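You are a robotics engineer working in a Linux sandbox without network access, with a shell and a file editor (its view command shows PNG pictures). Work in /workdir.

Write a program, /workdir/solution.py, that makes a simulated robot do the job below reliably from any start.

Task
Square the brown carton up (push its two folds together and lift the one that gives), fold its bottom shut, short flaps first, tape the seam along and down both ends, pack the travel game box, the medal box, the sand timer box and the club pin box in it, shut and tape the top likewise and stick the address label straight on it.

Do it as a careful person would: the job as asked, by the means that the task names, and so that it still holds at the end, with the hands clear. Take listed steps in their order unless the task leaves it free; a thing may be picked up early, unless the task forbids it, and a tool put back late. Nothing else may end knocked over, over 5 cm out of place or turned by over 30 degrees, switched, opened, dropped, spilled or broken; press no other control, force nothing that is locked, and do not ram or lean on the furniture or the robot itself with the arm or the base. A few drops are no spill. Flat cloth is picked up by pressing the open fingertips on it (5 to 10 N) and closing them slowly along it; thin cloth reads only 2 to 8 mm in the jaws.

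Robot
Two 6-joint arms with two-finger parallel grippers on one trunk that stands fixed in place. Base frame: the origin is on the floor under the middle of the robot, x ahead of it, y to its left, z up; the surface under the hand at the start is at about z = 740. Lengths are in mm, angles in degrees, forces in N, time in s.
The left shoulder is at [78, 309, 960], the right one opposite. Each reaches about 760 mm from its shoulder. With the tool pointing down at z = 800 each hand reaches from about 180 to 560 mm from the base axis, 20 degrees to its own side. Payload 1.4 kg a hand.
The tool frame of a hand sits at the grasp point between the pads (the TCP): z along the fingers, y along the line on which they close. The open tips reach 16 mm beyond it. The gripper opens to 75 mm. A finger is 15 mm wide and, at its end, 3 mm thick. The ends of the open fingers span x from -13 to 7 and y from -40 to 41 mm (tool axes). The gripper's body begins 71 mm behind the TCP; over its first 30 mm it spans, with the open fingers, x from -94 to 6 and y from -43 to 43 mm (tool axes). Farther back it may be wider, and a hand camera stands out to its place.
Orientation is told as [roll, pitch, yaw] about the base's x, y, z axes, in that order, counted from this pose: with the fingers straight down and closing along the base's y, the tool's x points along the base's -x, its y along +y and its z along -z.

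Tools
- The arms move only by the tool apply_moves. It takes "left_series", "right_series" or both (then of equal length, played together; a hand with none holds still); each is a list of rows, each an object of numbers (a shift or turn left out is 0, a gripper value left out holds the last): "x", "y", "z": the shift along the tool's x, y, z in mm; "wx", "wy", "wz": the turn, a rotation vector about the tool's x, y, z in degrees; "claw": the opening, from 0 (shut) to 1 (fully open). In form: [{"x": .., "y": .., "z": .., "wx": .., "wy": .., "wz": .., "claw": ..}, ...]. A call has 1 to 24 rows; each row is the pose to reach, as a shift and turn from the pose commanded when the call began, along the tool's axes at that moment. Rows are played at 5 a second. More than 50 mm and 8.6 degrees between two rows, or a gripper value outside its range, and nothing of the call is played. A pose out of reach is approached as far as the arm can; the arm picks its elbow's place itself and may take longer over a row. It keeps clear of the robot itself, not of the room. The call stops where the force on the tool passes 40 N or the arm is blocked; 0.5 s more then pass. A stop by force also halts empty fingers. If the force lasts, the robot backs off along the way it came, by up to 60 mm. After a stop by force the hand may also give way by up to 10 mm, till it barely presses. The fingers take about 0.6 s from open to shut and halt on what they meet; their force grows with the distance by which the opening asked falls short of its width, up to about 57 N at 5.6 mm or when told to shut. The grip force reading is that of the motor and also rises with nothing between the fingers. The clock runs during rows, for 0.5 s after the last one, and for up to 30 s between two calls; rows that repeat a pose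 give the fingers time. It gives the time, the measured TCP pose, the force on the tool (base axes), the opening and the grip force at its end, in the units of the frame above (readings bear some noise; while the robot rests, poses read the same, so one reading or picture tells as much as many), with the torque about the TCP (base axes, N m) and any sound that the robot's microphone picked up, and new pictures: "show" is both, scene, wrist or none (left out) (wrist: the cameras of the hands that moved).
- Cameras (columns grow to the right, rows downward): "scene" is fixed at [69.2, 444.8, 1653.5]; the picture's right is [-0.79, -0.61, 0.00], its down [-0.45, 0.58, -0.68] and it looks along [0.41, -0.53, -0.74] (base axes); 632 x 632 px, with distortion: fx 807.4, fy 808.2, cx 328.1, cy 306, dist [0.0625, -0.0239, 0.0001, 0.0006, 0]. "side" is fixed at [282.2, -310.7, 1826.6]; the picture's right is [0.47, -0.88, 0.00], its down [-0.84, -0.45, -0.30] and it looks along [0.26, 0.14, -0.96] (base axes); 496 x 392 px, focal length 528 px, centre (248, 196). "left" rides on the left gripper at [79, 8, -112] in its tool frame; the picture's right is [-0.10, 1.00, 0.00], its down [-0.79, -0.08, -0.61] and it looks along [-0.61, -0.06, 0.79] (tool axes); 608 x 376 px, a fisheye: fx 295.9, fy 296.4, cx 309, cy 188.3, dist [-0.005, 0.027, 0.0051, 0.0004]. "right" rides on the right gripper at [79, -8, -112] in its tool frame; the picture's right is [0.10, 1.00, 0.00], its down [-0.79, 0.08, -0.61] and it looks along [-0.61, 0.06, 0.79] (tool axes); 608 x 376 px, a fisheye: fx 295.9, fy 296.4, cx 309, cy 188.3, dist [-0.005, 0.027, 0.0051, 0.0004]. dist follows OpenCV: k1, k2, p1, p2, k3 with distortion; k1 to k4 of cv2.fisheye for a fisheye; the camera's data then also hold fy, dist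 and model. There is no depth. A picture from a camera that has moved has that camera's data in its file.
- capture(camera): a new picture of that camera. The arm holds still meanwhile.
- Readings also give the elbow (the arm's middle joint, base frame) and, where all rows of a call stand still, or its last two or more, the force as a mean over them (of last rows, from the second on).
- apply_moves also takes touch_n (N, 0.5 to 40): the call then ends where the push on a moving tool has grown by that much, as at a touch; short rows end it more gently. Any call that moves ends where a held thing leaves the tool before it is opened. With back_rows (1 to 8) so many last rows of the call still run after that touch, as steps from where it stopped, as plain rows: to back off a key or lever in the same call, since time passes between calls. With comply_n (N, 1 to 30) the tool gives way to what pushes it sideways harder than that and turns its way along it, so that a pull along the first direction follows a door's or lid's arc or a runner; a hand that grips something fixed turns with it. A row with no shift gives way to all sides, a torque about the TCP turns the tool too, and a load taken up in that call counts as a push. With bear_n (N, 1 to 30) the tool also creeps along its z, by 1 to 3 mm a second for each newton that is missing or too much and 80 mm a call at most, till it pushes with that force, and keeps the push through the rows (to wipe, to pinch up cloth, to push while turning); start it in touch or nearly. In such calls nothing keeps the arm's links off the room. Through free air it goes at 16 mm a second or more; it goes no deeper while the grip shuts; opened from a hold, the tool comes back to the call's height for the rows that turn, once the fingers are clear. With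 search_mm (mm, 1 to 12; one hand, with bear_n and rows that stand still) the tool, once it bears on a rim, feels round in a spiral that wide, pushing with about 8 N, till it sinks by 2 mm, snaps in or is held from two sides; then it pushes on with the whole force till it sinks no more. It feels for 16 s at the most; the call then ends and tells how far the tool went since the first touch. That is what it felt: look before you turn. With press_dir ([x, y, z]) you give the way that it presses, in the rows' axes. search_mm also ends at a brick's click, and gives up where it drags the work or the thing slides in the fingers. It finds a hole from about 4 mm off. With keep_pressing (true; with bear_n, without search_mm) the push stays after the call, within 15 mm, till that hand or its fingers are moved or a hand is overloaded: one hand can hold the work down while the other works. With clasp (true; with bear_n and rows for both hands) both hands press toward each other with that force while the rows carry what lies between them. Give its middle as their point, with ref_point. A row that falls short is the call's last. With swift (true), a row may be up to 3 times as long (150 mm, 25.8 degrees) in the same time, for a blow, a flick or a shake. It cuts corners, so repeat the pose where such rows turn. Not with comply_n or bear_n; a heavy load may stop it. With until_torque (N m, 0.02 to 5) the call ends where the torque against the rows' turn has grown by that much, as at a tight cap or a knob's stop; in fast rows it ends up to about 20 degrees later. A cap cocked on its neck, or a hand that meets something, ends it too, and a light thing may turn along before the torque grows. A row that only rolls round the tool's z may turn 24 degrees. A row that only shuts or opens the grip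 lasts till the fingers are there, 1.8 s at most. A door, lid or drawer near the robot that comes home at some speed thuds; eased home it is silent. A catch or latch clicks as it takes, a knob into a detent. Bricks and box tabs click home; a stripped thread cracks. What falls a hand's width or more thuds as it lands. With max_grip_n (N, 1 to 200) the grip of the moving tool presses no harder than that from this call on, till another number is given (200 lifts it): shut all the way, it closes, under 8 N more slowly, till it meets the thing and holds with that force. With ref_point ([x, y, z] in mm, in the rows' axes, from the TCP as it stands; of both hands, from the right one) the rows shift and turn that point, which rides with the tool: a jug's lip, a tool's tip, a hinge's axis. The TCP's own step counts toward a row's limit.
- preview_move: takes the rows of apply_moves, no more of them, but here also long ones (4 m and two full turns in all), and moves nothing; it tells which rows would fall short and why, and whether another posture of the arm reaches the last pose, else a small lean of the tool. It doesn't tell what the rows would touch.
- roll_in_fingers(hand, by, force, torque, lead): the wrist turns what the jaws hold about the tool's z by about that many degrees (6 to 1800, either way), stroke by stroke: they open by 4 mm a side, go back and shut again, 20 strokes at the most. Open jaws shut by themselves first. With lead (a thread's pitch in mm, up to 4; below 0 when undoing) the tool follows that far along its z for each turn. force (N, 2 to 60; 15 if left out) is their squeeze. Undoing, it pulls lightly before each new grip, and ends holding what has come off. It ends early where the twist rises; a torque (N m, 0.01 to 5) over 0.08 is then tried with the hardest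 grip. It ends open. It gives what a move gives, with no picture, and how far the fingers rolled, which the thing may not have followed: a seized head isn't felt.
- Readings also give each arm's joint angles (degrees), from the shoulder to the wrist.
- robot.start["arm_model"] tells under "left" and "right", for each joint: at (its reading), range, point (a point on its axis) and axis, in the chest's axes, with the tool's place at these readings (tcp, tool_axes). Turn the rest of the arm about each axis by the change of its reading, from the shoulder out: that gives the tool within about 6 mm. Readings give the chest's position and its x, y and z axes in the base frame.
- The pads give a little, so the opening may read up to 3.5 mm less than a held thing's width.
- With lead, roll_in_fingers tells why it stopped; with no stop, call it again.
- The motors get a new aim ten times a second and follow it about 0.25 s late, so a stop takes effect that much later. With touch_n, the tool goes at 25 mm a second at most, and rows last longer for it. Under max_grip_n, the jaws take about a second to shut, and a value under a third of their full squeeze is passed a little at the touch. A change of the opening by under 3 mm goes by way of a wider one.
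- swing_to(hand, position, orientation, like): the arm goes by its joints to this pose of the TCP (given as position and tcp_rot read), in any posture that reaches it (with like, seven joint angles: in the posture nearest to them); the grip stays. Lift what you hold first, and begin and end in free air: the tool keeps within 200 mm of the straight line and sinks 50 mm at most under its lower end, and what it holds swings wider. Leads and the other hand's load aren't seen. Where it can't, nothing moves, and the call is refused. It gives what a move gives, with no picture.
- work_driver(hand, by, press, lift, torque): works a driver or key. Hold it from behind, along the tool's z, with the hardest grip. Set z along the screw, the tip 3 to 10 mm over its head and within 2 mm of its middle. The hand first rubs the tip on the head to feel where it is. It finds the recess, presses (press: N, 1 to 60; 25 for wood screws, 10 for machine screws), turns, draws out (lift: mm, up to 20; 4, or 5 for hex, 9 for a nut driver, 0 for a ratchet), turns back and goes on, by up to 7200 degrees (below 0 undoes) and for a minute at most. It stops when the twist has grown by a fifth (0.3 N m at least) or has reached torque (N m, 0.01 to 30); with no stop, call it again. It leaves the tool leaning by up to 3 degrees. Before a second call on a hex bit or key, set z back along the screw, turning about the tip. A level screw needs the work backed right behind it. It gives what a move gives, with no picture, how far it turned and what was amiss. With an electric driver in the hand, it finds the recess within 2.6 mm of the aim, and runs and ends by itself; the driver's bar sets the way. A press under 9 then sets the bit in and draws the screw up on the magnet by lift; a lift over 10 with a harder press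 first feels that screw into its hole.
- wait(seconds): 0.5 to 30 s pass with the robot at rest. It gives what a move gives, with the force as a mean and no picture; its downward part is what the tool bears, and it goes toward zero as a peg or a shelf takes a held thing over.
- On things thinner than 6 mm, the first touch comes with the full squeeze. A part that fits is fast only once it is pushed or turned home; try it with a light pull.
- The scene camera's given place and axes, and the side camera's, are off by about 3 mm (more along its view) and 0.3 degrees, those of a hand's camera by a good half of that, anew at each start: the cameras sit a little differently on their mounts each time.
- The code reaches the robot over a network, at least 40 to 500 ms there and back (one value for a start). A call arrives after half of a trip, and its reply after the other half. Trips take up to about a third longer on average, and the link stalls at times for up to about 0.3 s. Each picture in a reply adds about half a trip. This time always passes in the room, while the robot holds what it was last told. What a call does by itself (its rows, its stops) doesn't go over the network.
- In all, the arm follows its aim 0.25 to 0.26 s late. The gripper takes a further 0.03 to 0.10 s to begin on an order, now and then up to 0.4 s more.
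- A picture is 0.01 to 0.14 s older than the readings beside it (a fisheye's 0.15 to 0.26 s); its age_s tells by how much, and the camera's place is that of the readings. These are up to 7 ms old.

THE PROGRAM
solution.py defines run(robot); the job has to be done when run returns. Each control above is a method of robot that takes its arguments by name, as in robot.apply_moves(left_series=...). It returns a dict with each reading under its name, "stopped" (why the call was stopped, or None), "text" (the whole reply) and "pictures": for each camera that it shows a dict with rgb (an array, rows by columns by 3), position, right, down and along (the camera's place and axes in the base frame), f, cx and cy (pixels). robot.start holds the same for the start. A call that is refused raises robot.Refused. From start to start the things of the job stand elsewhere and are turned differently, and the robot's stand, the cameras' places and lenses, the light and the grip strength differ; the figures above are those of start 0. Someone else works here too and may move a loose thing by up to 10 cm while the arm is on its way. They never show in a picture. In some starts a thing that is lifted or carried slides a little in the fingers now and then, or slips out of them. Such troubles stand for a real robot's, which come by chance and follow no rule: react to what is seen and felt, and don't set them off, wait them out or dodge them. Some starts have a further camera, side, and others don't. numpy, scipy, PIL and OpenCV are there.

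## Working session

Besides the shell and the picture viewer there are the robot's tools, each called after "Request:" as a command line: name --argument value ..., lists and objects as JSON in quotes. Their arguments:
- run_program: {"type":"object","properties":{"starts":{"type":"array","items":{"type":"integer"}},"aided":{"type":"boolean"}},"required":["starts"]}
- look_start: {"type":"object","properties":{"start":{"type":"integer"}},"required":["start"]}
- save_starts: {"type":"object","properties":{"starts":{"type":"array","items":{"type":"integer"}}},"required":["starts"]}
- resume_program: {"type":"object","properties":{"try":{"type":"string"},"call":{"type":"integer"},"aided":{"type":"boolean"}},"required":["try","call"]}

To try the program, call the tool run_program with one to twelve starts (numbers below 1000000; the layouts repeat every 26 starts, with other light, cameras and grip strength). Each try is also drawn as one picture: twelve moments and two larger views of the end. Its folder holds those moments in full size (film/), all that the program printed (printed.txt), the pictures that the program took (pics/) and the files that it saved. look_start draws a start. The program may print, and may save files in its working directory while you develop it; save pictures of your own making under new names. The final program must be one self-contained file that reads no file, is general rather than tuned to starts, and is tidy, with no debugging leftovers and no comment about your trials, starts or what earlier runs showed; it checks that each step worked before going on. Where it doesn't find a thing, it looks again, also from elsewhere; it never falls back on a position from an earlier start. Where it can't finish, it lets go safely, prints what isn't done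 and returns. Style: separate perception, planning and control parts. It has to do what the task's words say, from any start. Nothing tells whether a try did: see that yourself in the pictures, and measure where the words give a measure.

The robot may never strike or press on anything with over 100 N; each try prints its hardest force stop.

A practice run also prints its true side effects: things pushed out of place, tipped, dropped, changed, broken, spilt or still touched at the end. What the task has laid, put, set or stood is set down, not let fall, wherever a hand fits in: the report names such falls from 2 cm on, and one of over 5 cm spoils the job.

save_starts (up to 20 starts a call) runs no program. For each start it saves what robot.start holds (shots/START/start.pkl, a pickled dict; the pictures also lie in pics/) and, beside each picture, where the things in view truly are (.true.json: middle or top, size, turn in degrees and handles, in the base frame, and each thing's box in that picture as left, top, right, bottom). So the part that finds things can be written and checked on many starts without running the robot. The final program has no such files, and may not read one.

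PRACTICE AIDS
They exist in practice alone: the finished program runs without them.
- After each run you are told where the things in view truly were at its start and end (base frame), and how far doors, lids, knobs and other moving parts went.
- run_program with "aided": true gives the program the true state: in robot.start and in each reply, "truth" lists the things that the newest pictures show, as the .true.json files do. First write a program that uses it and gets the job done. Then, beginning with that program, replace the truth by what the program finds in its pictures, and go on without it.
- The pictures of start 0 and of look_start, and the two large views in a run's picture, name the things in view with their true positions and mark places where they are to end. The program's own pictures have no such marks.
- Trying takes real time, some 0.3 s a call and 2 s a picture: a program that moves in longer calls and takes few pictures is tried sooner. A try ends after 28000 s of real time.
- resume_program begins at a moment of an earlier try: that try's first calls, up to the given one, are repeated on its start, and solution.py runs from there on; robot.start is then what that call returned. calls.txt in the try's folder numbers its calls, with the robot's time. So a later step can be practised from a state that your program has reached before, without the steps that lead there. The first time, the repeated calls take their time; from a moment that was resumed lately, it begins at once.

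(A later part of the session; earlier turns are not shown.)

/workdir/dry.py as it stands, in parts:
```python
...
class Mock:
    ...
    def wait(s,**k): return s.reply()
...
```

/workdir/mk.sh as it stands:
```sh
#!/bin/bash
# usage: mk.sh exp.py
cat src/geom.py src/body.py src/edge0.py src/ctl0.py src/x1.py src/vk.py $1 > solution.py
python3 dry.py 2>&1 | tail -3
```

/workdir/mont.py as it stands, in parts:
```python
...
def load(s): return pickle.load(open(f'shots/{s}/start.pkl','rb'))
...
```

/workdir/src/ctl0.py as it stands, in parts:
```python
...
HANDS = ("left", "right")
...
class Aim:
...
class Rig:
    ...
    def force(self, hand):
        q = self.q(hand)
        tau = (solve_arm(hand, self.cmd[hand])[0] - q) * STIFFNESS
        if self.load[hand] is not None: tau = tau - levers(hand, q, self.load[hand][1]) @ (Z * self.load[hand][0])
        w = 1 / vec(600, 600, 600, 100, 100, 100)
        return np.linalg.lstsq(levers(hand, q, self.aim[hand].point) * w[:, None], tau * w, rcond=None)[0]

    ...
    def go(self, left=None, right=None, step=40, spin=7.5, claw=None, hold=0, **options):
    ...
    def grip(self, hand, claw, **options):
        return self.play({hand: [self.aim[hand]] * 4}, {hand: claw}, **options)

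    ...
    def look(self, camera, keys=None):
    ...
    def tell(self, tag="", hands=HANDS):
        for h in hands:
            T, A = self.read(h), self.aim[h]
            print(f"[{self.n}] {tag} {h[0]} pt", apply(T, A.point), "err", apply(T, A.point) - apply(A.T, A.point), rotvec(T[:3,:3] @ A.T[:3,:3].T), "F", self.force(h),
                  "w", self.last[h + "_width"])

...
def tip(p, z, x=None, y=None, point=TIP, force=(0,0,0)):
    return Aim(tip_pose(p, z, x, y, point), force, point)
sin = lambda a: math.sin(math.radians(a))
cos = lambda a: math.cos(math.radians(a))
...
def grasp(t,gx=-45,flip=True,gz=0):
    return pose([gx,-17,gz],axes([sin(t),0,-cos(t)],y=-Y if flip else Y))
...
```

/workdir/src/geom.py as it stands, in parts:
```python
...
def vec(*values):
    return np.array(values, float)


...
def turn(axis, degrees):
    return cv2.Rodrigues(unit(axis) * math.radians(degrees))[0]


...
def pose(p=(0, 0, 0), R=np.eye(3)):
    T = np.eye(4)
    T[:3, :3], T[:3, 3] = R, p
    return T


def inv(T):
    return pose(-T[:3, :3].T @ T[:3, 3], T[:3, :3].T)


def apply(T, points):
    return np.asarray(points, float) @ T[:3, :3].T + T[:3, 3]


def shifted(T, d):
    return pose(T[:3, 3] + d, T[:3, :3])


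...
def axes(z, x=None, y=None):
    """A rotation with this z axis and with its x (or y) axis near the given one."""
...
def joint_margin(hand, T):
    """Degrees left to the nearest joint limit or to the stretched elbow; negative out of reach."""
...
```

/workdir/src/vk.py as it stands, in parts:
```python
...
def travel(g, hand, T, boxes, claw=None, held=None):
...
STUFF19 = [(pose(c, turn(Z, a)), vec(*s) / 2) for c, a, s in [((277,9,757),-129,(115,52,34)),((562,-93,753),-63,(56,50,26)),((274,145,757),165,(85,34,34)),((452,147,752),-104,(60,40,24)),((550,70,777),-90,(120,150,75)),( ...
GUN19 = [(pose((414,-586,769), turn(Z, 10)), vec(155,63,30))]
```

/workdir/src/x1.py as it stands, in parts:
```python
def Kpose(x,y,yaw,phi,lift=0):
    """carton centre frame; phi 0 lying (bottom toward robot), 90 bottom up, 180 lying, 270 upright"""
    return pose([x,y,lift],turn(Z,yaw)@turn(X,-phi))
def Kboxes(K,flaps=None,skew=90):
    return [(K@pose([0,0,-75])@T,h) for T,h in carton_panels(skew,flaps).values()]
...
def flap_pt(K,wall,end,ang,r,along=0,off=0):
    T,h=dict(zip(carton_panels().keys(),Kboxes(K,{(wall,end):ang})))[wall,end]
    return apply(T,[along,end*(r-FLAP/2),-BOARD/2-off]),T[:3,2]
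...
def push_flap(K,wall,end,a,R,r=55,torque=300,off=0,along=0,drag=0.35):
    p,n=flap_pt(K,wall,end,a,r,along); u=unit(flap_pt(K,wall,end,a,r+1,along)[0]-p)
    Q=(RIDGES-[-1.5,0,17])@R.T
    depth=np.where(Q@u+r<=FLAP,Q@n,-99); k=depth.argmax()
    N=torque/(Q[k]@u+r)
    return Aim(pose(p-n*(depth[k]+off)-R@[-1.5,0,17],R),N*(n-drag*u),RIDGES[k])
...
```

```bash
cd /workdir; cat src/x1.py src/vk.py; cat exp/e19.py
```

```text
def Kpose(x,y,yaw,phi,lift=0):
    """carton centre frame; phi 0 lying (bottom toward robot), 90 bottom up, 180 lying, 270 upright"""
    return pose([x,y,lift],turn(Z,yaw)@turn(X,-phi))
def Kboxes(K,flaps=None,skew=90):
    return [(K@pose([0,0,-75])@T,h) for T,h in carton_panels(skew,flaps).values()]
def two_tip(K,beta,a,at=(0,0),side=-1,f=0,off=0):
    u=K[:3,:3]@vec(0,cos(beta),sin(beta)); n=-side*K[:3,0]
    z=cos(a)*n+sin(a)*np.cross(n,u)
    R=axes(z,y=u)
    pt=vec(-1.5+5.5*np.clip((R[:,0]@n)*6,-1,1),0,16.5)
    return tip(apply(K,[side*(113.5+off),*at]),z,y=u,point=pt,force=n*f)
def clear(hand,T,opening,boxes,skip=True):
    s=solve_arm(hand,T)
    if s is None: return -99
    H=hand_balls(hand,opening)
    if skip: H=H[H[:,2]<-10]
    B=np.vstack([placed(T,H),arm_balls(hand,s[1])])
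    return min([(B[:,2]-B[:,3]).min()-740]+[box_distance(B,*b).min()*2 for b in boxes])
def all_rots(max_tilt=70):
    out=[]
    for t in range(0,max_tilt+1,10):
        for az in range(0,360,20 if t>10 else 45 if t else 360):
            z=level(az)*sin(t)-Z*cos(t)
            for r in range(0,360,15): out.append(axes(z,x=level(r)))
    return out
def best_rot(hand,path,opening=0,top=1,ok=lambda R:True):
    res=[];best=-99
    for R in all_rots():
        if not ok(R): continue
        s=99
        for p,boxes in path:
            T=pose(p-R@TIP,R); s=min(s,joint_margin(hand,T))
            if s<best-5 or s<5: s=-99;break
            s=min(s,clear(hand,T,opening,boxes))
        if s>-99: res.append((s,R)); best=max(best,s)
    res.sort(key=lambda r:-r[0])
    return res[:top]
def flap_pt(K,wall,end,ang,r,along=0,off=0):
    T,h=dict(zip(carton_panels().keys(),Kboxes(K,{(wall,end):ang})))[wall,end]
    return apply(T,[along,end*(r-FLAP/2),-BOARD/2-off]),T[:3,2]
def cam_fold(K,wall,end,a,R,c,t,V,H,along=0,off=0):
    e,n=flap_pt(K,wall,end,a,FLAP,along)
    P=e-R@c
    d=max(0,(R@(t-c))@n)
    n0=flap_pt(K,wall,end,0,FLAP)[1]
    return Aim(pose(P-n*d+off*(Z-n0),R),-Z*V+n0*H*max(0,1-a/28),t if d>0 else c)
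_prof=np.array([(17,-7,4,3),(0,-20,5,8),(-25,-42,6,15),(-45,-70,7.5,21)],float)
_z=np.arange(17,-45,-2.);_x0,_x1,_t=(np.interp(-_z,-_prof[:,0],_prof[:,i]) for i in (1,2,3))
RIDGES=np.vstack([np.column_stack([x,s*_t,_z]) for x in (_x0,_x1) for s in (1,-1)])
def push_flap(K,wall,end,a,R,r=55,torque=300,off=0,along=0,drag=0.35):
    p,n=flap_pt(K,wall,end,a,r,along); u=unit(flap_pt(K,wall,end,a,r+1,along)[0]-p)
    Q=(RIDGES-[-1.5,0,17])@R.T
    depth=np.where(Q@u+r<=FLAP,Q@n,-99); k=depth.argmax()
    N=torque/(Q[k]@u+r)
    return Aim(pose(p-n*(depth[k]+off)-R@[-1.5,0,17],R),N*(n-drag*u),RIDGES[k])
def back_wall(K,wall,end,R,f,off=0,h=-12):
    p,n=flap_pt(K,wall,end,0,h)
    Q=(RIDGES-[-1.5,0,17])@R.T
    depth=np.where(Q[:,2]<15,Q@n,-99); k=depth.argmax()
    return Aim(pose(p-n*(depth[k]+off)-R@[-1.5,0,17],R),n*f,RIDGES[k])

def solve_arms(hand, T):
    """solve_arm for a stack of poses; NaN out of reach."""
    R = T[..., :3, :3]
    wrist = T[..., :3, 3] + R @ WRIST_IN_TOOL
    d = wrist - ARM_BASE[hand]
    azimuth = np.arctan2(d[..., 1], d[..., 0])
    out = np.stack([np.cos(azimuth), np.sin(azimuth), 0 * azimuth], -1)
    z = R[..., 2]
    aside = (z * np.cross(Z, out)).sum(-1)
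    pitch = np.arctan2(z[..., 2], (z * out).sum(-1))
    lean = lambda angle: np.cos(angle)[..., None] * out + np.sin(angle)[..., None] * Z
    u = np.hypot(d[..., 0], d[..., 1]) - SHOULDER_OUT - WRIST_LINK * np.cos(pitch)
    v = d[..., 2] - WRIST_LINK * np.sin(pitch)
    c = (u * u + v * v - UPPER_ARM ** 2 - FOREARM ** 2) / (2 * UPPER_ARM * FOREARM)
    bend = np.arccos(np.where(np.abs(c) <= 1, c, np.nan))
    upper = np.arctan2(v, u) + np.arctan2(FOREARM * np.sin(bend), UPPER_ARM + FOREARM * c)
    x_unrolled = lean(pitch - math.pi / 2)
    roll = np.arctan2((R[..., 0] * np.cross(z, x_unrolled)).sum(-1), (R[..., 0] * x_unrolled).sum(-1))
    s = SIDE[hand]
    q = np.degrees(np.stack([-s * azimuth, math.pi / 2 - upper, bend + FOREARM_BEND, upper - bend - FOREARM_BEND - pitch,
                             math.pi / 2 + s * np.arcsin(np.clip(aside, -1, 1)), -s * roll], -1))
    q[..., 3] = wrap(q[..., 3])
    shoulder = ARM_BASE[hand] + SHOULDER_OUT * out
    elbow = shoulder + UPPER_ARM * lean(upper)
    hinge = wrist - WRIST_LINK * lean(pitch)
    over = lean(pitch + math.pi / 2)
    crook = elbow + 60 * lean(upper - bend - FOREARM_BEND + math.pi / 2)
    parts = [(shoulder, elbow, 42, 6), (crook, hinge, 38, 8), (wrist + 40 * over, wrist + 75 * over, 34, 2),
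             (hinge, hinge + 50 * over + 40 * lean(pitch), 36, 3)]
    balls = np.stack([np.concatenate([a + (b - a) * t, np.full_like(a[..., :1], r)], -1) for a, b, r, n in parts for t in np.linspace(0, 1, n)], -2)
    return q, balls

def margins(q):
    m = np.minimum(np.minimum(q - JOINT_RANGE[:, 0], JOINT_RANGE[:, 1] - q).min(-1), q[..., 2] - 24.0)
    return np.nan_to_num(m, nan=-90.0)

def poses(p, R):
    T = np.zeros(np.broadcast_shapes(np.shape(p)[:-1], R.shape[:-2]) + (4, 4))
    T[..., :3, :3], T[..., :3, 3], T[..., 3, 3] = R, p, 1
    return T

def place_many(T, balls):
    p = balls[:, :3] @ np.swapaxes(T[..., :3, :3], -1, -2) + T[..., None, :3, 3]
    return np.concatenate([p, np.broadcast_to(balls[:, 3:], p.shape[:-1] + (1,))], -1)

def boxes_distance(balls, boxes):
    best = np.full(balls.shape[:-2], 999.0)
    for T, half in boxes:
        d = np.abs((balls[..., :3] - T[:3, 3]) @ T[:3, :3]) - half
        best = np.minimum(best, (np.linalg.norm(np.maximum(d, 0), axis=-1) + np.minimum(d.max(-1), 0) - balls[..., 3]).min(-1))
    return best

ROTS = np.array(all_rots(90))
TRUNK = [(pose([0, 0, 858]), vec(130, 400, 38)), (pose([0, 0, 700]), vec(2000, 2000, 40))]
def search(hand, path, opening=0, rots=ROTS, skip=-10, top=3, w=2):
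    """path: list of (tip point, boxes)"""
    H = hand_balls(hand, opening); H = H[H[:, 2] < skip]
    T = np.array([poses(p - rots @ TIP, rots) for p, b in path])
    q, A = solve_arms(hand, T)
    m = margins(q).min(0)
    keep = m > 4
    T, A, m, rots = T[:, keep], A[:, keep], m[keep], rots[keep]
    c = np.min([boxes_distance(np.concatenate([place_many(t, H), a], -2), b + TRUNK) for t, a, (p, b) in zip(T, A, path)], 0)
    s = np.minimum(m, c * w)
    return [(s[i], m[i], c[i], rots[i]) for i in np.argsort(-s)[:top]]
def say(tag,res):
    for s,m,c,R in res: print(tag,f"m {m:.0f} c {c:.0f} z {R[:,2].round(2).tolist()} x {R[:,0].round(2).tolist()}")

def forward(hand, q):
    """Tool poses and the arm's balls for a stack of joint angles."""
    s = SIDE[hand]
    a = np.radians(q)
    azimuth, upper, aside, roll = -s * a[..., 0], math.pi / 2 - a[..., 1], s * (a[..., 4] - math.pi / 2), -s * a[..., 5]
    fore = upper - a[..., 2]
    pitch = fore - a[..., 3]
    out = np.stack([np.cos(azimuth), np.sin(azimuth), 0 * azimuth], -1)
    mix = lambda angle, u, v: np.cos(angle)[..., None] * u + np.sin(angle)[..., None] * v
    lean = lambda angle: mix(angle, out, Z)
    z = mix(aside, lean(pitch), np.cross(Z, out))
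    x = mix(roll, lean(pitch - math.pi / 2), np.cross(z, lean(pitch - math.pi / 2)))
    R = np.stack([x, np.cross(z, x), z], -1)
    shoulder = ARM_BASE[hand] + SHOULDER_OUT * out
    elbow = shoulder + UPPER_ARM * lean(upper)
    hinge = elbow + FOREARM * lean(fore + FOREARM_BEND)
    wrist = hinge + WRIST_LINK * lean(pitch)
    over, crook = lean(pitch + math.pi / 2), elbow + 60 * lean(fore + math.pi / 2)
    parts = [(shoulder, elbow, 42, 6), (crook, hinge, 38, 8), (wrist + 40 * over, wrist + 75 * over, 34, 2),
             (hinge, hinge + 50 * over + 40 * lean(pitch), 36, 3)]
    balls = np.stack([np.concatenate([a + (b - a) * t, np.full_like(a[..., :1], r)], -1) for a, b, r, n in parts for t in np.linspace(0, 1, n)], -2)
    return poses(wrist - R @ WRIST_IN_TOOL, R), balls

JOINT_WEIGHT = vec(7, 7, 5, 4, 3, 1.7)
def route(hand, start, goal, shape, boxes, others, want=20.0):
    def room(q):
        T, arm = forward(hand, q)
        B = np.concatenate([place_many(T, shape), arm], -2)
        d = boxes_distance(B, boxes)
        lo, hi = B[..., :3].min((0, 1)) - 120, B[..., :3].max((0, 1)) + 120
        near = others[np.all((others[:, :3] > lo) & (others[:, :3] < hi), 1)]
        if len(near):
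            flat = B.reshape(-1, 4)
            d = np.minimum(d, (cdist(flat[:, :3], near[:, :3]) - flat[:, 3:] - near[:, 3]).reshape(len(q), -1).min(1) - 5)
        return d
    ends = np.array([start, goal]); end_room = room(ends)
    length = lambda d: np.linalg.norm(d * JOINT_WEIGHT, axis=-1)
    def free(a, b):
        q = np.linspace(a, b, int(length(b - a) / 20) + 2)
        need = np.minimum(want, (end_room - 1 + 0.1 * length(q[:, None] - ends)).min(1))
        return all(np.all(room(q[k::3]) >= need[k::3]) for k in range(min(3, len(q))))
    if free(start, goal): return [start, goal]
    rng = np.random.default_rng(0)
    trees = [[[start]], [[goal]]]
    for i in range(1500):
        mine, theirs = trees[i % 2], trees[1 - i % 2]
        spread = rng.choice([25, 60, 120, 200])
        q = mine[rng.integers(len(mine))][-1] + rng.normal(size=6) * spread / JOINT_WEIGHT / 2
        if margins(q) < 3: continue
        nearest = lambda tree: min(tree, key=lambda p: length(p[-1] - q))
        stem = nearest(mine)
        if not free(stem[-1], q): continue
        mine.append(stem + [q])
        other = nearest(theirs)
        if free(q, other[-1]):
            path = (stem + [q] + other[::-1])[::1 if i % 2 == 0 else -1]
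            for _ in range(2):
                path = [p for a, b in zip(path, path[1:]) for p in np.linspace(a, b, 3, endpoint=False)] + [goal]
                short, k = [start], 0
                while k < len(path) - 1:
                    k = next((j for j in range(len(path) - 1, k + 1, -1) if free(path[k], path[j])), k + 1)
                    short.append(path[k])
                path = short
            return path
    raise RuntimeError(f"no route {hand} {end_room}")

GUN_BALLS = np.vstack([_line((-140, -17, 0), (-20, -17, 0), 20, 20), [[37, 7, 0, 60], [141, -50, 15, 17], [141, -50, -15, 17]], _line((60, -30, 0), (120, -40, 0), 32, 20)])
def travel(g, hand, T, boxes, claw=None, held=None):
    other = "left" if hand == "right" else "right"
    To = g.aim[other].T
    others = np.vstack([placed(To, hand_balls(other, 75)[::2]), solve_arms(other, To)[1]])
    shape = hand_balls(hand, g.last[hand + "_width"] if claw is None else 75 * claw)
    if held is not None: shape = np.vstack([shape, held])
    path = route(hand, solve_arm(hand, g.aim[hand].T)[0], solve_arm(hand, T)[0], shape, boxes + TRUNK, others)
    out = []
    for a, b in zip(path, path[1:]):
        for n in range(1, 200):
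            p = forward(hand, np.linspace(a, b, n + 1))[0]
            if all(gap(A, B)[0] < 42 and gap(A, B)[1] < 7.8 for A, B in zip(p, p[1:])): break
        out += [Aim(T) for T in p[1:]]
    print("travel", hand, len(path), len(out))
    return g.play({hand: out}, None if claw is None else {hand: claw})
STUFF19 = [(pose(c, turn(Z, a)), vec(*s) / 2) for c, a, s in [((277,9,757),-129,(115,52,34)),((562,-93,753),-63,(56,50,26)),((274,145,757),165,(85,34,34)),((452,147,752),-104,(60,40,24)),((550,70,777),-90,(120,150,75)),((760,-230,850),0,(160,420,240))]]
GUN19 = [(pose((414,-586,769), turn(Z, 10)), vec(155,63,30))]
def run(robot):
    g = Rig(robot, state=(26,105))
    KEY=["bottom flap"]
    K0=Kpose(387,-153,-90,90,866)
    Ks=[Kpose(387+33*s,-153-17*s,-90+40*s,90,880) for s in np.linspace(0,1,6)]
    K=Kpose(420,-170,-50,90,866)
    res=search("right",[(apply(k,[114,0,0]),[(k,vec(113.5,126,78.5))]) for k in (K0,K)],top=1); say("pivot",res); RR=res[0][3]
    def L(K,f=0,off=0): return two_tip(K,90,-28,f=f,off=off)
    def R(K,f=0,off=0): return tip(apply(K,[113.5+off,0,0]),RR[:,2],x=RR[:,0],point=vec(-1,0,17),force=-K[:3,0]*f)
    g.go(**{h:shifted(g.aim[h].T,[0,SIDE[h]*100,20]) for h in HANDS})
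    g.joints(left=L(K0,0,50).T,right=R(K0,0,50).T,claw={"left":1})
    g.go(left=[L(K0,0,2),L(K0,5)],right=[R(K0,0,2),R(K0,5)],step=8,hold=1)
    g.go(left=[L(k,5) for k in Ks+[K]],right=[R(k,5) for k in Ks+[K]],step=10,hold=1); g.tell("down")
    g.go(left=[L(K,0),L(K,0,40)],right=[R(K,0),R(K,0,40)],step=8); g.look("side",KEY)
    W={"right":"front","left":"back"}
    d=-K[:3,0]; n=flap_pt(K,"front",-1,0,0)[1]
    O={"right":axes(n*sin(55)-Z*cos(55),y=d),"left":None}
    res=search("left",[(flap_pt(K,"back",-1,a,r,off=o)[0]+d*15,Kboxes(K,{("left",-1):90,("right",-1):90,("back",-1):a})) for a,r,o in ((0,-12,3),(0,58,3),(0,58,20),(45,58,0),(90,58,0))],top=4); say("far",res); O["left"]=res[0][3]
    AL={"right":0,"left":15}
    def moved(A,h): return Aim(shifted(A.T,d*AL[h]),A.force,A.point*[1,0,1] if h=="right" else A.point)
    def both(P,a,s=1,off=0):
        B="left" if P=="right" else "right"
        A=push_flap(K,W[P],-1,a,O[P],r=58,torque=400*s,off=off,drag=0.15)
        n=flap_pt(K,W[P],-1,0,0)[1]
        return {P:moved(A,P),B:moved(back_wall(K,W[B],-1,O[B],max(0,0.8*A.force@n),off=off),B)}
    def seq(ws,**k): g.go(**{h:[w[h] for w in ws] for h in HANDS},**k)
    w=both("right",0,0,25)
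    BX=Kboxes(K,{("left",-1):90,("right",-1):90})+STUFF19+GUN19
    travel(g,"right",w["right"].T,BX,1); travel(g,"left",w["left"].T,BX,0)
    for P in ("right","left"):
        seq([both(P,0,0,18)],hold=1); g.tell("pre")
        seq([both(P,0,0),both(P,3,0.6)],step=8,hold=1); g.tell("on"); g.look("side",KEY)
        a0=10
        for top in (20,45,70,90):
            seq([both(P,a) for a in range(a0,top+1,5)],step=10,hold=1); g.tell(f"top {top}"); g.look("side",KEY)
            a0=top
        seq([both(P,a,0) for a in range(top,19,-10)]+[both(P,0,0,18)],step=15,hold=1); g.look("side",KEY)
```

```bash
cd /workdir; cat exp/e16.py; cat src/edge0.py; cat l.sh v.py c.py; cat util.py; ls runs; ls runs/030*; cat shots/19/pics/*scene*.true.json | head -c 6000
```

```text
def run(robot):
    g = Rig(robot, state=(26,105))
    KEY=["bottom flap"]
    K=Kpose(387,-153,-90,90,866)
    O={"left":([0.49,-0.41,-0.77],[0.68,0.73,0.04]),"right":([0.2,0.12,-0.98],[-0.02,0.99,0.12])}
    def F(h,a,r=58,off=0,f=4):
        p,n=flap_pt(K,"front" if h=="left" else "back",-1,a,r,off=off)
        return tip(p+SIDE[h]*max(0,a-50)*0.3*Y,O[h][0],x=O[h][1],point=vec(-1,0,17),force=n*f)
    g.go(**{h:shifted(g.aim[h].T,[0,SIDE[h]*60,30]) for h in HANDS})
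    g.joints(left=tip_pose([290,-10,1010],O["left"][0],x=O["left"][1]),right=tip_pose([470,-295,1000],[.35,.1,-.93],x=[-1,0,0]))
    g.joints(left=shifted(F("left",0,off=25).T,[0,10,20]),right=tip_pose([500,-200,985],[.3,.15,-.93],x=[0,1,0]))
    g.go(**{h:F(h,0,off=15,f=0) for h in HANDS},hold=1); g.tell("pre"); g.look("side",KEY)
    a0=0
    for top in (20,45,70,90):
        g.go(**{h:[F(h,a) for a in range(a0,top+1,5)] for h in HANDS},step=10,hold=1); g.tell(f"top {top}"); g.look("side",KEY)
        a0=top
    g.go(**{h:[F(h,a,f=0) for a in range(top,39,-10)]+[F(h,40,off=20,f=0)] for h in HANDS},step=10,hold=1); g.tell(f"back"); g.look("side",KEY)
    g.go(right=shifted(g.aim["right"].T,[0,-150,0]),left=shifted(g.aim["left"].T,[0,60,10]))
    Hd=lambda z,f=0: tip([387,-80,z],[0,-sin(45),-cos(45)],y=X,force=(0,0,-f),point=vec(0,0,17))
    g.joints(left=Hd(985).T,claw={"left":1}); g.look("side",KEY)
    g.go(left=[Hd(950,2),Hd(922,8)],step=8,hold=1); g.tell("hold",["left"]); g.look("side",KEY)
    g.go(left=Hd(922,14),step=8,hold=1); g.tell("hold",["left"]); g.look("side",KEY)
    G=pose([414,-586,769],turn(Z,10))
    H=grasp(30,-55,gz=-3)
    g.joints(right=shifted(G@H,200*Z),claw={"right":0.7})
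    g.go(right=shifted(G@H,50*Z))
    g.go(right=G@H,step=15,hold=2)
    g.grip("right",0); g.tell("shut",["right"])
    g.load["right"]=(4.2,apply(inv(H),[20,0,0]))
    g.go(right=shifted(G@H,200*Z),step=25)
    g.joints(right=gun((387,-153),90,-170,880,0)@H,hold=3); g.tell("use",["right"])
    g.look("side",KEY+["gun"]); g.look("scene",["gun"]); g.look("left"); g.look("right")

TABLE = 740.0
LENGTH, WIDTH, BOARD, FLAP = 220.0, 150.0, 3.5, 74.5
WALLS = ("front", "right", "back", "left")
HALF_WALL = {"front": 50.5, "back": 50.5, "left": 47.0, "right": 47.0}


def carton_panels(skew=90.0, flaps=None):
    """The carton's boards as name -> (pose, half sizes).

    Carton frame: origin in the middle of the front wall's inner face, x along that wall toward the right
    wall, y toward the top, z into the carton. flaps: (wall, end) -> fold angle, end -1 bottom, +1 top.
    """
    up = vec(math.cos(math.radians(skew)), 0, math.sin(math.radians(skew)))
    corners = [-LENGTH / 2 * X, LENGTH / 2 * X, LENGTH / 2 * X + WIDTH * up, -LENGTH / 2 * X + WIDTH * up]
    panels = {}
    for i, wall in enumerate(WALLS):
        a, b = corners[i], corners[(i + 1) % 4]
        along, span = unit(b - a), np.linalg.norm(b - a)
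        face = pose((a + b) / 2, np.column_stack([along, Y, np.cross(along, Y)]))
        panels[wall] = face @ pose([0, 0, -BOARD / 2]), vec(span / 2, HALF_WALL[wall], BOARD / 2)
        for end in (-1, 1):
            angle = (flaps or {}).get((wall, end), 0.0)
            hinge = face @ pose([0, end * HALF_WALL[wall], 0], turn(X, end * angle))
            panels[wall, end] = hinge @ pose([0, end * FLAP / 2, -BOARD / 2]), vec(span / 2 - 2.5, FLAP / 2, BOARD / 2)
    return panels


def hidden(boxes, eye, points):
    """Which points some box hides from the eye."""
    out = np.zeros(len(points), bool)
    for T, half in boxes:
        o = (eye - T[:3, 3]) @ T[:3, :3]
        d = (points - eye) @ T[:3, :3]
        d = np.where(np.abs(d) < 1e-9, 1e-9, d)
        a, b = (-half + 0.2 - o) / d, (half - 0.2 - o) / d
        enter, leave = np.minimum(a, b).max(1), np.maximum(a, b).min(1)
        out |= (enter < leave) & (enter < 0.999) & (leave > 0)
    return out


def box_edges(T, half, eye, step):
    """Points and directions, in the box's frame, along its outline and its broad ridges as the eye sees them."""
    o = (eye - T[:3, 3]) @ T[:3, :3]
    points, dirs = [np.zeros((0, 3))], [np.zeros((0, 3))]
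    for k in range(3):
        i, j = (k + 1) % 3, (k + 2) % 3
        n = int(2 * half[k] / step)
        if n < 2:
            continue
        for si in (-1, 1):
            for sj in (-1, 1):
                seen = int(si * o[i] > half[i]) + int(sj * o[j] > half[j])
                if seen == 1 or (seen == 2 and min(half[i], half[j]) > 4):
                    p = np.zeros((n, 3))
                    p[:, k], p[:, i], p[:, j] = ((np.arange(n) + 0.5) / n * 2 - 1) * half[k], si * half[i], sj * half[j]
                    points.append(p)
                    dirs.append(np.tile(np.eye(3)[k], (n, 1)))
    return np.vstack(points), np.vstack(dirs)
#!/bin/bash
d=$(ls -d /workdir/runs/* | tail -1); cat $d/log.txt
#!/usr/bin/env python3
"""v.py RUN pattern [cols] [scale] [start:stop]: montage of pictures of a run"""
import sys,glob,cv2,numpy as np,os
run=sorted(glob.glob('/workdir/runs/*'))[-1] if sys.argv[1]=='l' else glob.glob(f'/workdir/runs/{int(sys.argv[1]):03d}_*')[0]
fs=[]
for p in sys.argv[2].split(','): fs+=sorted(glob.glob(f'{run}/{p}'))
cols=int(sys.argv[3]) if len(sys.argv)>3 else 3
sc=float(sys.argv[4]) if len(sys.argv)>4 else 1
if len(sys.argv)>5: fs=eval('fs[%s]'%sys.argv[5])
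ims=[]
for f in fs:
    im=cv2.imread(f);im=cv2.resize(im,None,fx=sc,fy=sc,interpolation=cv2.INTER_AREA if sc<1 else cv2.INTER_CUBIC)
    cv2.putText(im,os.path.basename(f)[:-4],(4,14),0,.5,(0,0,255),1);ims.append(im)
rows=[ims[i:i+cols] for i in range(0,len(ims),cols)]
rows=[np.hstack([np.pad(i,((0,max(j.shape[0] for j in r)-i.shape[0]),(0,0),(0,0))) for i in r]) for r in rows]
W=max(r.shape[1] for r in rows)
out=np.vstack([np.pad(r,((0,0),(0,W-r.shape[1]),(0,0))) for r in rows])
cv2.imwrite('/workdir/view/a.jpg',out,[cv2.IMWRITE_JPEG_QUALITY,92]);print(run,len(fs),out.shape)
#!/usr/bin/env python3
"""c.py RUN pattern cols scale x0 y0 x1 y1 [slice]: cropped montage"""
import sys,glob,cv2,os
from util import show
run=sorted(glob.glob('/workdir/runs/*'))[-1] if sys.argv[1]=='l' else glob.glob(f'/workdir/runs/{int(sys.argv[1]):03d}_*')[0]
fs=[]
for p in sys.argv[2].split(','): fs+=sorted(glob.glob(f'{run}/{p}'))
if len(sys.argv)>9: fs=eval('fs[%s]'%sys.argv[9])
sc=float(sys.argv[4]);x0,y0,x1,y1=map(int,sys.argv[5:9]);ims=[]
for f in fs:
    im=cv2.resize(cv2.imread(f)[y0:y1,x0:x1],None,fx=sc,fy=sc,interpolation=cv2.INTER_CUBIC);cv2.putText(im,os.path.basename(f)[:-4],(4,14),0,.5,(0,0,255),1);ims.append(im)
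show(ims,int(sys.argv[3]))
import sys,os,json,glob,pickle
_s=open('/workdir/src/ctl0.py').read().replace('_LOG = open("log.txt", "a")','_LOG = sys.stdout')
exec(open('/workdir/src/geom.py').read()+open('/workdir/src/body.py').read()+_s+open('/workdir/src/edge0.py').read())
def loadpic(f):
    d=json.load(open(f[:-4]+'.json'));d['rgb']=cv2.imread(f)[:,:,::-1].copy();return d
def trueview(f,err=ERR19):
    v=View(loadpic(f));h=f[:-4].split('_')[-1]
    if h in HANDS:
        T=v.T@inv(CAMERA_IN_TOOL[h]);q=solve_arm(h,T)[0]
        v.T=arm_frames(h,q+err[h])[0]@CAMERA_IN_TOOL[h]
    return v
def ortho(v,F,xr,yr,s=3,grid=10):
    xs=np.arange(xr[0],xr[1],1/s);ys=np.arange(yr[1],yr[0],-1/s)
    P=np.stack([*np.meshgrid(xs,ys),np.zeros((len(ys),len(xs)))],-1)
    uv=v.project(apply(F,P)).astype(np.float32)
    im=cv2.remap(v.rgb[:,:,::-1].copy(),uv[...,0],uv[...,1],cv2.INTER_CUBIC)
    im=(255*(im/255.)**0.7).astype(np.uint8)
    for x in range(int(np.ceil(xr[0]/grid))*grid,xr[1],grid):
        for y in range(int(np.ceil(yr[0]/grid))*grid,yr[1],grid):
            cv2.circle(im,(int((x-xr[0])*s),int((yr[1]-y)*s)),2 if x%50==0 and y%50==0 else 1,(255,0,0),-1)
        if x%50==0: cv2.putText(im,str(x),(int((x-xr[0])*s),12),0,.4,(255,0,0))
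    for y in range(int(np.ceil(yr[0]/50))*50,yr[1],50): cv2.putText(im,str(y),(0,int((yr[1]-y)*s)),0,.4,(255,0,0))
    return im
def show(ims,cols=2):
    rows=[ims[i:i+cols] for i in range(0,len(ims),cols)]
    rows=[np.hstack([np.pad(i,((0,max(j.shape[0] for j in r)-i.shape[0]),(0,0),(0,0))) for i in r]) for r in rows]
    W=max(r.shape[1] for r in rows)
    cv2.imwrite('/workdir/view/a.jpg',np.vstack([np.pad(r,((0,0),(0,W-r.shape[1]),(0,0))) for r in rows]),[cv2.IMWRITE_JPEG_QUALITY,92])
exec(open('/workdir/src/x1.py').read()+open('/workdir/src/vk.py').read())
003_start2
004_start19
005_start19
006_start19
007_start19
008_start14
008_start19
009_start19
010_start19
011_start19
012_start19
013_start19
014_start19
015_start19
016_start19
017_start19
018_start19
019_start19
020_start19
021_start19
022_start19
023_start19
024_start19
025_start19
026_start19
027_start19
028_start19
029_start19
030_start19
calls.txt
film
film.png
log.txt
pics
printed.txt
solution.py
states.pkl
v111_side.pkl
v116_side.pkl
v118_side.pkl
v120_side.pkl
v122_side.pkl
v124_side.pkl
v126_side.pkl
v129_side.pkl
v131_side.pkl
v133_side.pkl
v135_side.pkl
v137_side.pkl
v139_side.pkl
{"time_s": 0.0, "things": [{"name": "brown carton", "centre": [385.0, -185.0, 742.0], "size": [220.0, 101.0, 4.0], "yaw": -90.0, "tilt": 0, "foot_top_z": [740.0, 743.0]}, {"name": "travel game box", "centre": [277.0, 9.0, 757.0], "size": [115.0, 52.0, 34.0], "yaw": -129.0, "tilt": 0, "foot_top_z": [740.0, 774.0], "box": [175, 212, 233, 277]}, {"name": "brown carton inside", "top": [340.0, -185.0, 818.0], "size": [208.0, 138.0], "yaw": -90.0}, {"name": "medal box", "centre": [562.0, -93.0, 753.0], "size": [56.0, 50.0, 26.0], "yaw": -63.0, "tilt": 0, "foot_top_z": [740.0, 766.0], "box": [354, 224, 397, 264]}, {"name": "sand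 timer box", "centre": [274.0, 145.0, 757.0], "size": [85.0, 34.0, 34.0], "yaw": 165.0, "tilt": 0, "foot_top_z": [740.0, 774.0], "box": [162, 182, 211, 210]}, {"name": "club pin box", "centre": [452.0, 147.0, 752.0], "size": [60.0, 40.0, 24.0], "yaw": -104.0, "tilt": 0, "foot_top_z": [740.0, 764.0], "box": [267, 175, 287, 191]}, {"name": "address label", "centre": [526.0, 70.0, 815.0], "size": [64.0, 96.0, 0.0], "yaw": -90.0, "tilt": 0, "foot_top_z": [814.0, 816.0], "box": [299, 149, 355, 182]}, {"name": "brown carton left bottom flap", "centre": [300.0, -150.0, 748.0], "handles": [[270.0, -174.0, 749.0]], "moves": "turns", "axis": [0.0, -1.0, 0.03], "pivot": [338.0, -150.0, 748.0], "now": 0.0, "shut_open": [90.0, 0.0], "box": [209, 273, 277, 350]}, {"name": "brown carton front bottom flap", "centre": [296.0, -185.0, 742.0], "handles": [[266.0, -149.0, 742.0]], "moves": "turns", "axis": [0.0, 1.0, 0.0], "pivot": [334.0, -185.0, 742.0], "now": 0.0, "shut_open": [90.0, 0.0], "box": [207, 286, 274, 391]}, {"name": "brown carton left wall", "centre": [385.0, -150.0, 748.0], "moves": "turns", "axis": [-1.0, 0.0, 0.0], "pivot": [385.0, -225.0, 749.0], "now": 2.0, "shut_open": [90.0, 0.0], "box": [251, 258, 333, 336]}, {"name": "label feeder", "centre": [561.0, 70.0, 777.0], "size": [120.0, 118.0, 75.0], "yaw": -90.0, "tilt": 0, "foot_top_z": [740.0, 815.0], "box": [304, 137, 384, 218]}, {"name": "brown carton left top flap", "centre": [470.0, -150.0, 748.0], "handles": [[500.0, -150.0, 748.0]], "moves": "turns", "axis": [0.0, 1.0, -0.03], "pivot": [432.0, -150.0, 748.0], "now": 0.0, "shut_open": [90.0, 0.0], "box": [304, 248, 375, 319]}, {"name": "brown carton back bottom flap", "centre": [296.0, -335.0, 751.0], "handles": [[266.0, -371.0, 751.0]], "moves": "turns", "axis": [0.0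, -1.0, 0.0], "pivot": [334.0, -335.0, 751.0], "now": 0.0, "shut_open": [90.0, 0.0], "box": [228, 339, 322, 480]}, {"name": "brown carton front top flap", "centre": [474.0, -185.0, 742.0], "handles": [[504.0, -185.0, 742.0]], "moves": "turns", "axis": [0.0, -1.0, 0.0], "pivot": [436.0, -185.0, 742.0], "now": 0.0, "shut_open": [90.0, 0.0], "box": [335, 250, 377, 321]}, {"name": "brown carton back wall", "centre": [385.0, -335.0, 751.0], "moves": "turns", "axis": [-1.0, 0.0, 0.0], "pivot": [385.0, -445.0, 749.0], "now": 178.0, "shut_open": [90.0, 0.0], "box": [274, 319, 392, 464]}, {"name": "brown carton right bottom flap", "centre": [300.0, -370.0, 744.0], "handles": [[270.0, -346.0, 744.0]], "moves": "turns", "axis": [0.0, 1.0, -0.03], "pivot": [338.0, -370.0, 744.0], "now": -0.0, "shut_open": [90.0, 0.0], "box": [272, 461, 322, 480]}]}
```

View /workdir/start0/pics/000_scene.png

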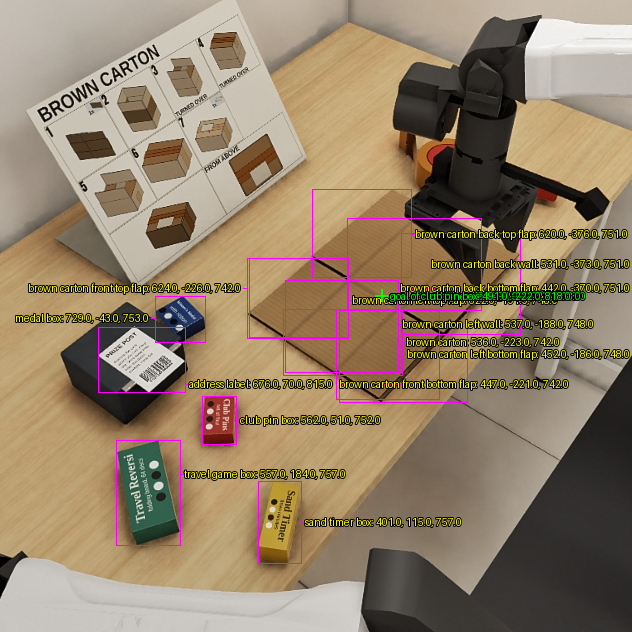

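```bash
cd /workdir; cat runs/030*/log.txt | tail -32; cat > exp/e20.py <<'EOF'
def run(robot):
    g = Rig(robot, state=(30,124))
    KEY=["bottom flap"]
    K=Kpose(420,-170,-50,90,866)
    d=-K[:3,0]; n=flap_pt(K,"front",-1,0,0)[1]
    OR=axes(n*sin(55)-Z*cos(55),y=d)
    OL=g.aim["left"].T[:3,:3]
    def hold(V,H,r=50):
        A=push_flap(K,"front",-1,90,OR,r=r); return Aim(A.T,-Z*V+n*H,A.point*[1,0,1])
    def push(a,s=1,off=0):
        A=push_flap(K,"back",-1,a,OL,r=58,torque=400*s,off=off,drag=0.4*cos(a))
        A=Aim(shifted(A.T,d*15),A.force,A.point)
        return {"left":A,"right":hold(12,min(5,max(0,-0.8*A.force@n)))}
    def seq(ws,**k): g.go(**{h:[w[h] for w in ws] for h in HANDS},**k)
    A=g.aim["left"]
    g.go(left=Aim(shifted(A.T,n*18)),right=hold(12,0),hold=1)
    seq([push(0,0,18)],hold=1); g.tell("pre")
    seq([push(0,0),push(3,0.6)],step=8,hold=1); g.tell("on"); g.look("side",KEY)
    a0=10
    for top in (20,45,70,90):
        seq([push(a) for a in range(a0,top+1,5)],step=10,hold=1); g.tell(f"top {top}"); g.look("side",KEY)
        a0=top
    g.wait(20)
    g.go(left=[push(a,0)["left"] for a in range(90,29,-10)]+[push(30,0,18)["left"]],step=15,hold=1); g.look("side",KEY)
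    BX=Kboxes(K,{("left",-1):90,("right",-1):90,("back",-1):50,("front",-1):90})+STUFF19+GUN19
    Hd=lambda z,f=0: tip(apply(K,[-75,0,0])*[1,1,0]+Z*z,-d*sin(45)-Z*cos(45),y=n,force=(0,0,-f),point=vec(0,0,17))
    if joint_margin("left",Hd(985).T)<3: n=-n
    g.go(right=[Aim(g.aim["right"].T),Aim(shifted(g.aim["right"].T,[-20,-40,60]))],step=10)
    g.go(right=shifted(g.aim["right"].T,[0,-100,0]))
    g.look("side",KEY)
    BX=Kboxes(K,{("left",-1):90,("right",-1):90,("back",-1):50,("front",-1):50})+STUFF19+GUN19
    travel(g,"left",Hd(990).T,BX,1); g.look("side",KEY)
    g.go(left=[Hd(965,1),Hd(950,4),Hd(922,8)],step=8,hold=1); g.tell("hold",["left"]); g.look("side",KEY)
    g.go(left=Hd(922,13),step=8,hold=1); g.tell("hold",["left"]); g.look("side",KEY)
    G=pose([414,-586,769],turn(Z,10))
    H=grasp(30,-55,gz=-3)
    travel(g,"right",shifted(G@H,80*Z),BX,0.7)
    g.go(right=G@H,step=15,hold=2)
    g.grip("right",0); g.tell("shut",["right"])
    g.load["right"]=(4.2,apply(inv(H),[20,0,0]))
    g.go(right=shifted(G@H,200*Z),step=25)
    g.look("side",KEY+["gun"]); g.look("scene",["gun"]); g.look("left"); g.look("right")
EOF
./mk.sh exp/e20.py; cat dry.log | tail
```

```text
  [116] T: c@[360, -219, 869] yaw -49 tilt 91 z[818, 919]; back bottom=0.0; front bottom=5.2; left bottom=87.6; right bottom=95.7
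[117] top 20 l pt [ 469.2 -107.9  904.5] err [-0.8 -0.5 -2.6] [0.2 0.3 0.1] F [-3.6 -2.2  0.4] w 0.0
[117] top 20 r pt [ 373.8 -204.2  976.7] err [-2.8  2.2 -0.5] [0.7 0.1 1. ] F [ 5.1  3.2 -3.6] w 74.9
  [118] T: c@[361, -217, 868] yaw -49 tilt 91 z[818, 919]; back bottom=0.0; front bottom=18.4; left bottom=87.7; right bottom=95.7
[119] top 45 l pt [ 470.  -106.9  904.4] err [ 0.   0.5 -2.6] [0.3 0.3 0.2] F [-2.9 -2.1  0.4] w 0.0
[119] top 45 r pt [ 384.  -195.3  953. ] err [-5.1  0.6 -3.1] [0.3 1.3 0.5] F [ 5.   3.5 -6.9] w 74.9
  [120] T: c@[361, -217, 866] yaw -50 tilt 90 z[816, 917]; back bottom=0.0; front bottom=43.4; left bottom=88.4; right bottom=95.7
[121] top 70 l pt [ 471.4 -106.7  905.1] err [ 1.5  0.7 -2. ] [ 0.4 -0.2  0.5] F [-1.4 -0.4  0.4] w 0.0
[121] top 70 r pt [ 394.2 -188.   932.3] err [-5.9 -1.3 -5.8] [-0.5  1.5  0.3] F [ 2.2  1.8 -7.5] w 74.6
  [122] T: c@[361, -217, 866] yaw -50 tilt 90 z[816, 917]; back bottom=0.0; front bottom=74.8; left bottom=89.3; right bottom=95.7
[123] top 90 l pt [ 472.2 -106.1  904.5] err [ 2.3  1.3 -2.6] [ 0.3 -0.2  0.6] F [-0.7  0.5  0.4] w 0.0
[123] top 90 r pt [ 402.8 -186.2  918.6] err [-1.8 -3.3 -1.4] [-0.5  0.9 -0.4] F [ 1.2  1.2 -8.8] w 74.9
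  [124] T: c@[361, -217, 866] yaw -50 tilt 90 z[816, 917]; back bottom=0.0; front bottom=90.3; left bottom=90.0; right bottom=95.7
  [126] T: c@[361, -218, 866] yaw -49 tilt 90 z[816, 917]; back bottom=0.0; front bottom=48.2; left bottom=88.6; right bottom=95.7
[127] pre l pt [482.6 -96.4 969.6] err [-1.1 -0.6 -7.4] [0.2 0.7 0.2] F [-0.5  1.8  0.8] w 0.0
[127] pre r pt [ 346.8 -234.   911.3] err [ 0.7 -1.9  2.3] [-0.2  0.  -0.3] F [ 3.2  2.3 -2.9] w 74.9
[128] on l pt [ 462.1 -110.5  973.1] err [-5.5 -1.1 -4.3] [ 0.2  1.2 -0.7] F [-2.2 -2.1 -0.3] w 0.0
[128] on r pt [ 359.  -219.7  907.8] err [-0.9  0.7 -1.2] [0.1 0.2 0.3] F [1.8 1.3 0.8] w 74.9
  [129] T: c@[362, -217, 866] yaw -50 tilt 87 z[816, 917]; back bottom=5.4; front bottom=48.0; left bottom=88.6; right bottom=95.7
[130] top 20 l pt [ 450.7 -114.5  959.9] err [ -1.8   3.  -11.8] [1.  1.4 0.2] F [-4.7 -3.2 -2.1] w 0.0
[130] top 20 r pt [ 353.4 -221.4  901.7] err [-6.5 -1.  -7.3] [-0.4  2.2 -0. ] F [5.1 3.8 0.5] w 74.9
  [131] T: c@[362, -217, 864] yaw -51 tilt 78 z[814, 914]; back bottom=6.3; front bottom=48.0; left bottom=88.7; right bottom=95.7
[132] top 45 l pt [ 452.3 -112.2  928.8] err [ 17.5  20.2 -32.2] [5.  0.1 4. ] F [-5.8 -3.7 -1.7] w 0.0
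[132] top 45 r pt [ 348.4 -222.3  896.9] err [-11.4  -1.8 -12.1] [-0.6  3.4 -0. ] F [4.8 3.3 0.3] w 74.9
  [133] T: c@[358, -220, 863] yaw -51 tilt 76 z[813, 912]; back bottom=1.4; front bottom=48.0; left bottom=88.7; right bottom=95.7
[134] top 70 l pt [ 451.  -109.5  898.9] err [ 29.   33.6 -41.8] [ 8.4 -1.   6.4] F [-5.1 -5.  -1.6] w 0.0
[134] top 70 r pt [ 345.2 -224.6  893.6] err [-14.6  -4.2 -15.4] [-1.   4.6 -0.7] F [ 4.6  3.2 -0.3] w 74.9
  [135] T: c@[350, -226, 866] yaw -52 tilt 86 z[816, 917]; back bottom=1.3; front bottom=47.9; left bottom=88.7; right bottom=95.6
[136] top 90 l pt [457.6 -99.5 867.3] err [ 29.3  45.  -52.7] [10.5 -0.2  7.7] F [-4.2 -3.8 -1.5] w 0.0
[136] top 90 r pt [ 345.6 -224.6  894.1] err [-14.3  -4.1 -14.9] [-0.9  4.4 -0.6] F [ 3.8  2.5 -0.5] w 74.9
  [137] T: c@[350, -226, 866] yaw -51 tilt 90 z[816, 917]; back bottom=1.3; front bottom=47.9; left bottom=88.7; right bottom=95.6
  [139] T: c@[374, -208, 866] yaw -51 tilt 89 z[816, 917]; back bottom=1.4; front bottom=47.8; left bottom=88.7; right bottom=95.5
dry ok
travel left 3 22
  [144] T: 
[145] hold l pt [315.2 112.8 937.2] err [-56.6 225.3  15.2] [22.9 42.2 44.7] F [ 15.6 -20.1 -63.1] w 74.9
  [146] T: 
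[147] hold l pt [315.2 112.8 937.2] err [-56.6 225.3  15.2] [22.9 42.2 44.7] F [ 11.9 -18.8 -69.5] w 74.9
  [148] T: 
travel right 2 27
[152] shut r pt [ 296.6 -155.6  987.4] err [-74.1 455.3 235.2] [-45.   -5.4 168.8] F [  12.3   39.  -139. ] w 74.9
  [154] T: 
  [155] T: 
```

Request:
resume_program --try "030_start19" --call 124 --aided true

```text
start 19: the program crashed; ended at 388 s after 25 calls; force stops 1, the hardest at 40 N; side effects: prize carton left bottom is still touched; picture: runs/031_start19/film.png
truly, at the start (base frame, mm): brown carton middle [385.0, -185.0, 742.0], turned -90.0 degrees; travel game box middle [277.0, 9.0, 757.0], turned -129.0 degrees; brown carton inside top [340.0, -185.0, 818.0], turned -90.0 degrees; medal box middle [562.0, -93.0, 753.0], turned -63.0 degrees; sand timer box middle [274.0, 145.0, 757.0], turned 165.0 degrees; club pin box middle [452.0, 147.0, 752.0], turned -104.0 degrees; address label middle [526.0, 70.0, 815.0], turned -90.0 degrees; brown carton left bottom flap middle [300.0, -150.0, 748.0], turned to 0.0 degrees (shut 90.0, open 0.0); brown carton front bottom flap middle [296.0, -185.0, 742.0], turned to 0.0 degrees (shut 90.0, open 0.0); brown carton left wall middle [385.0, -150.0, 748.0], turned to 2.0 degrees (shut 90.0, open 0.0); label feeder middle [561.0, 70.0, 777.0], turned -90.0 degrees; brown carton left top flap middle [470.0, -150.0, 748.0], turned to 0.0 degrees (shut 90.0, open 0.0); brown carton back bottom flap middle [296.0, -335.0, 751.0], turned to 0.0 degrees (shut 90.0, open 0.0); brown carton front top flap middle [474.0, -185.0, 742.0], turned to 0.0 degrees (shut 90.0, open 0.0); brown carton back wall middle [385.0, -335.0, 751.0], turned to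 178.0 degrees (shut 90.0, open 0.0); brown carton right bottom flap middle [300.0, -370.0, 744.0], turned to -0.0 degrees (shut 90.0, open 0.0)
truly, at the end (base frame, mm): brown carton middle [326.0, -265.0, 866.0], turned -46.0 degrees; travel game box middle [277.0, 9.0, 757.0], turned -129.0 degrees; brown carton inside top [381.0, -213.0, 911.0], turned -46.0 degrees; medal box middle [562.0, -93.0, 753.0], turned -63.0 degrees; sand timer box middle [274.0, 145.0, 757.0], turned 165.0 degrees; club pin box middle [452.0, 147.0, 752.0], turned -104.0 degrees; address label middle [526.0, 70.0, 815.0], turned -90.0 degrees; brown carton left bottom flap middle [331.0, -162.0, 909.0], turned to 96.1 degrees (shut 90.0, open 0.0); brown carton left wall middle [307.0, -134.0, 866.0], turned to 87.4 degrees (shut 90.0, open 0.0); brown carton back bottom flap middle [441.0, -165.0, 955.0], turned to 1.5 degrees (shut 90.0, open 0.0); brown carton front bottom flap middle [347.0, -245.0, 941.0], turned to 51.5 degrees (shut 90.0, open 0.0); brown carton back wall middle [441.0, -164.0, 866.0], turned to 92.6 degrees (shut 90.0, open 0.0); brown carton right bottom flap middle [436.0, -267.0, 910.0], turned to 95.5 degrees (shut 90.0, open 0.0); brown carton right wall middle [461.0, -296.0, 866.0], turned to 87.4 degrees (shut 90.0, open 0.0); brown carton left top flap middle [307.0, -134.0, 782.0], turned to -0.0 degrees (shut 90.0, open 0.0); brown carton back top flap middle [442.0, -164.0, 778.0], turned to -0.7 degrees (shut 90.0, open 0.0)
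truly, parts that move: brown carton left bottom flap turns from 90 (shut) to 0 (open) degrees: 0 at the start, 0 to 96.1 on the way, 96.1 at the end; brown carton front bottom flap turns from 90 (shut) to 0 (open) degrees: 0 at the start, 0 to 90.4 on the way, 51.5 at the end; brown carton left wall turns from 90 (shut) to 0 (open) degrees: 2 at the start, 2 to 89.2 on the way, 87.4 at the end; brown carton left top flap turns from 90 (shut) to 0 (open) degrees: 0 at the start, 0 to 0 on the way, -0 at the end; brown carton back bottom flap turns from 90 (shut) to 0 (open) degrees: 0 at the start, 0 to 3.5 on the way, 1.5 at the end; brown carton front top flap turns from 90 (shut) to 0 (open) degrees: 0 at the start, 0 to 8.5 on the way, 1.9 at the end; brown carton back wall turns from 90 (shut) to 0 (open) degrees: 178 at the start, 90.8 to 178 on the way, 92.6 at the end; brown carton right bottom flap turns from 90 (shut) to 0 (open) degrees: -0 at the start, -0 to 96.1 on the way, 95.5 at the end
Traceback (most recent call last):
  File "solution.py", line 789, in run
    g.go(right=G@H,step=15,hold=2)
    ~~~~^^^^^^^^^^^^^^^^^^^^^^^^^^
  File "solution.py", line 465, in go
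    return self.play(paths, claw, **options)
           ~~~~~~~~~^^^^^^^^^^^^^^^^^^^^^^^^
  File "solution.py", line 435, in play
    cmds = {h: [self.command(h, T) for T in p] for h, p in paths.items()}
                ~~~~~~~~~~~~^^^^^^
  File "solution.py", line 410, in command
    if np.any(q < JOINT_RANGE[:,0]+.5) or np.any(q > JOINT_RANGE[:,1]-.5) or q[2] < 16: raise RuntimeError(f"limit {hand} {T[:3,3]} {rot_to_rpy(T)} {q}")
                                                                                        ^^^^^^^^^^^^^^^^^^^^^^^^^^^^^^^^^^^^^^^^^^^^^^^^^^^^^^^^^^^^^^^^^
RuntimeError: limit right [ 367.6 -434.   912. ] [-29.2 -31.4  95.2] [ -38.3    6.7  117.8   51.6   47.8 -119.1]
```

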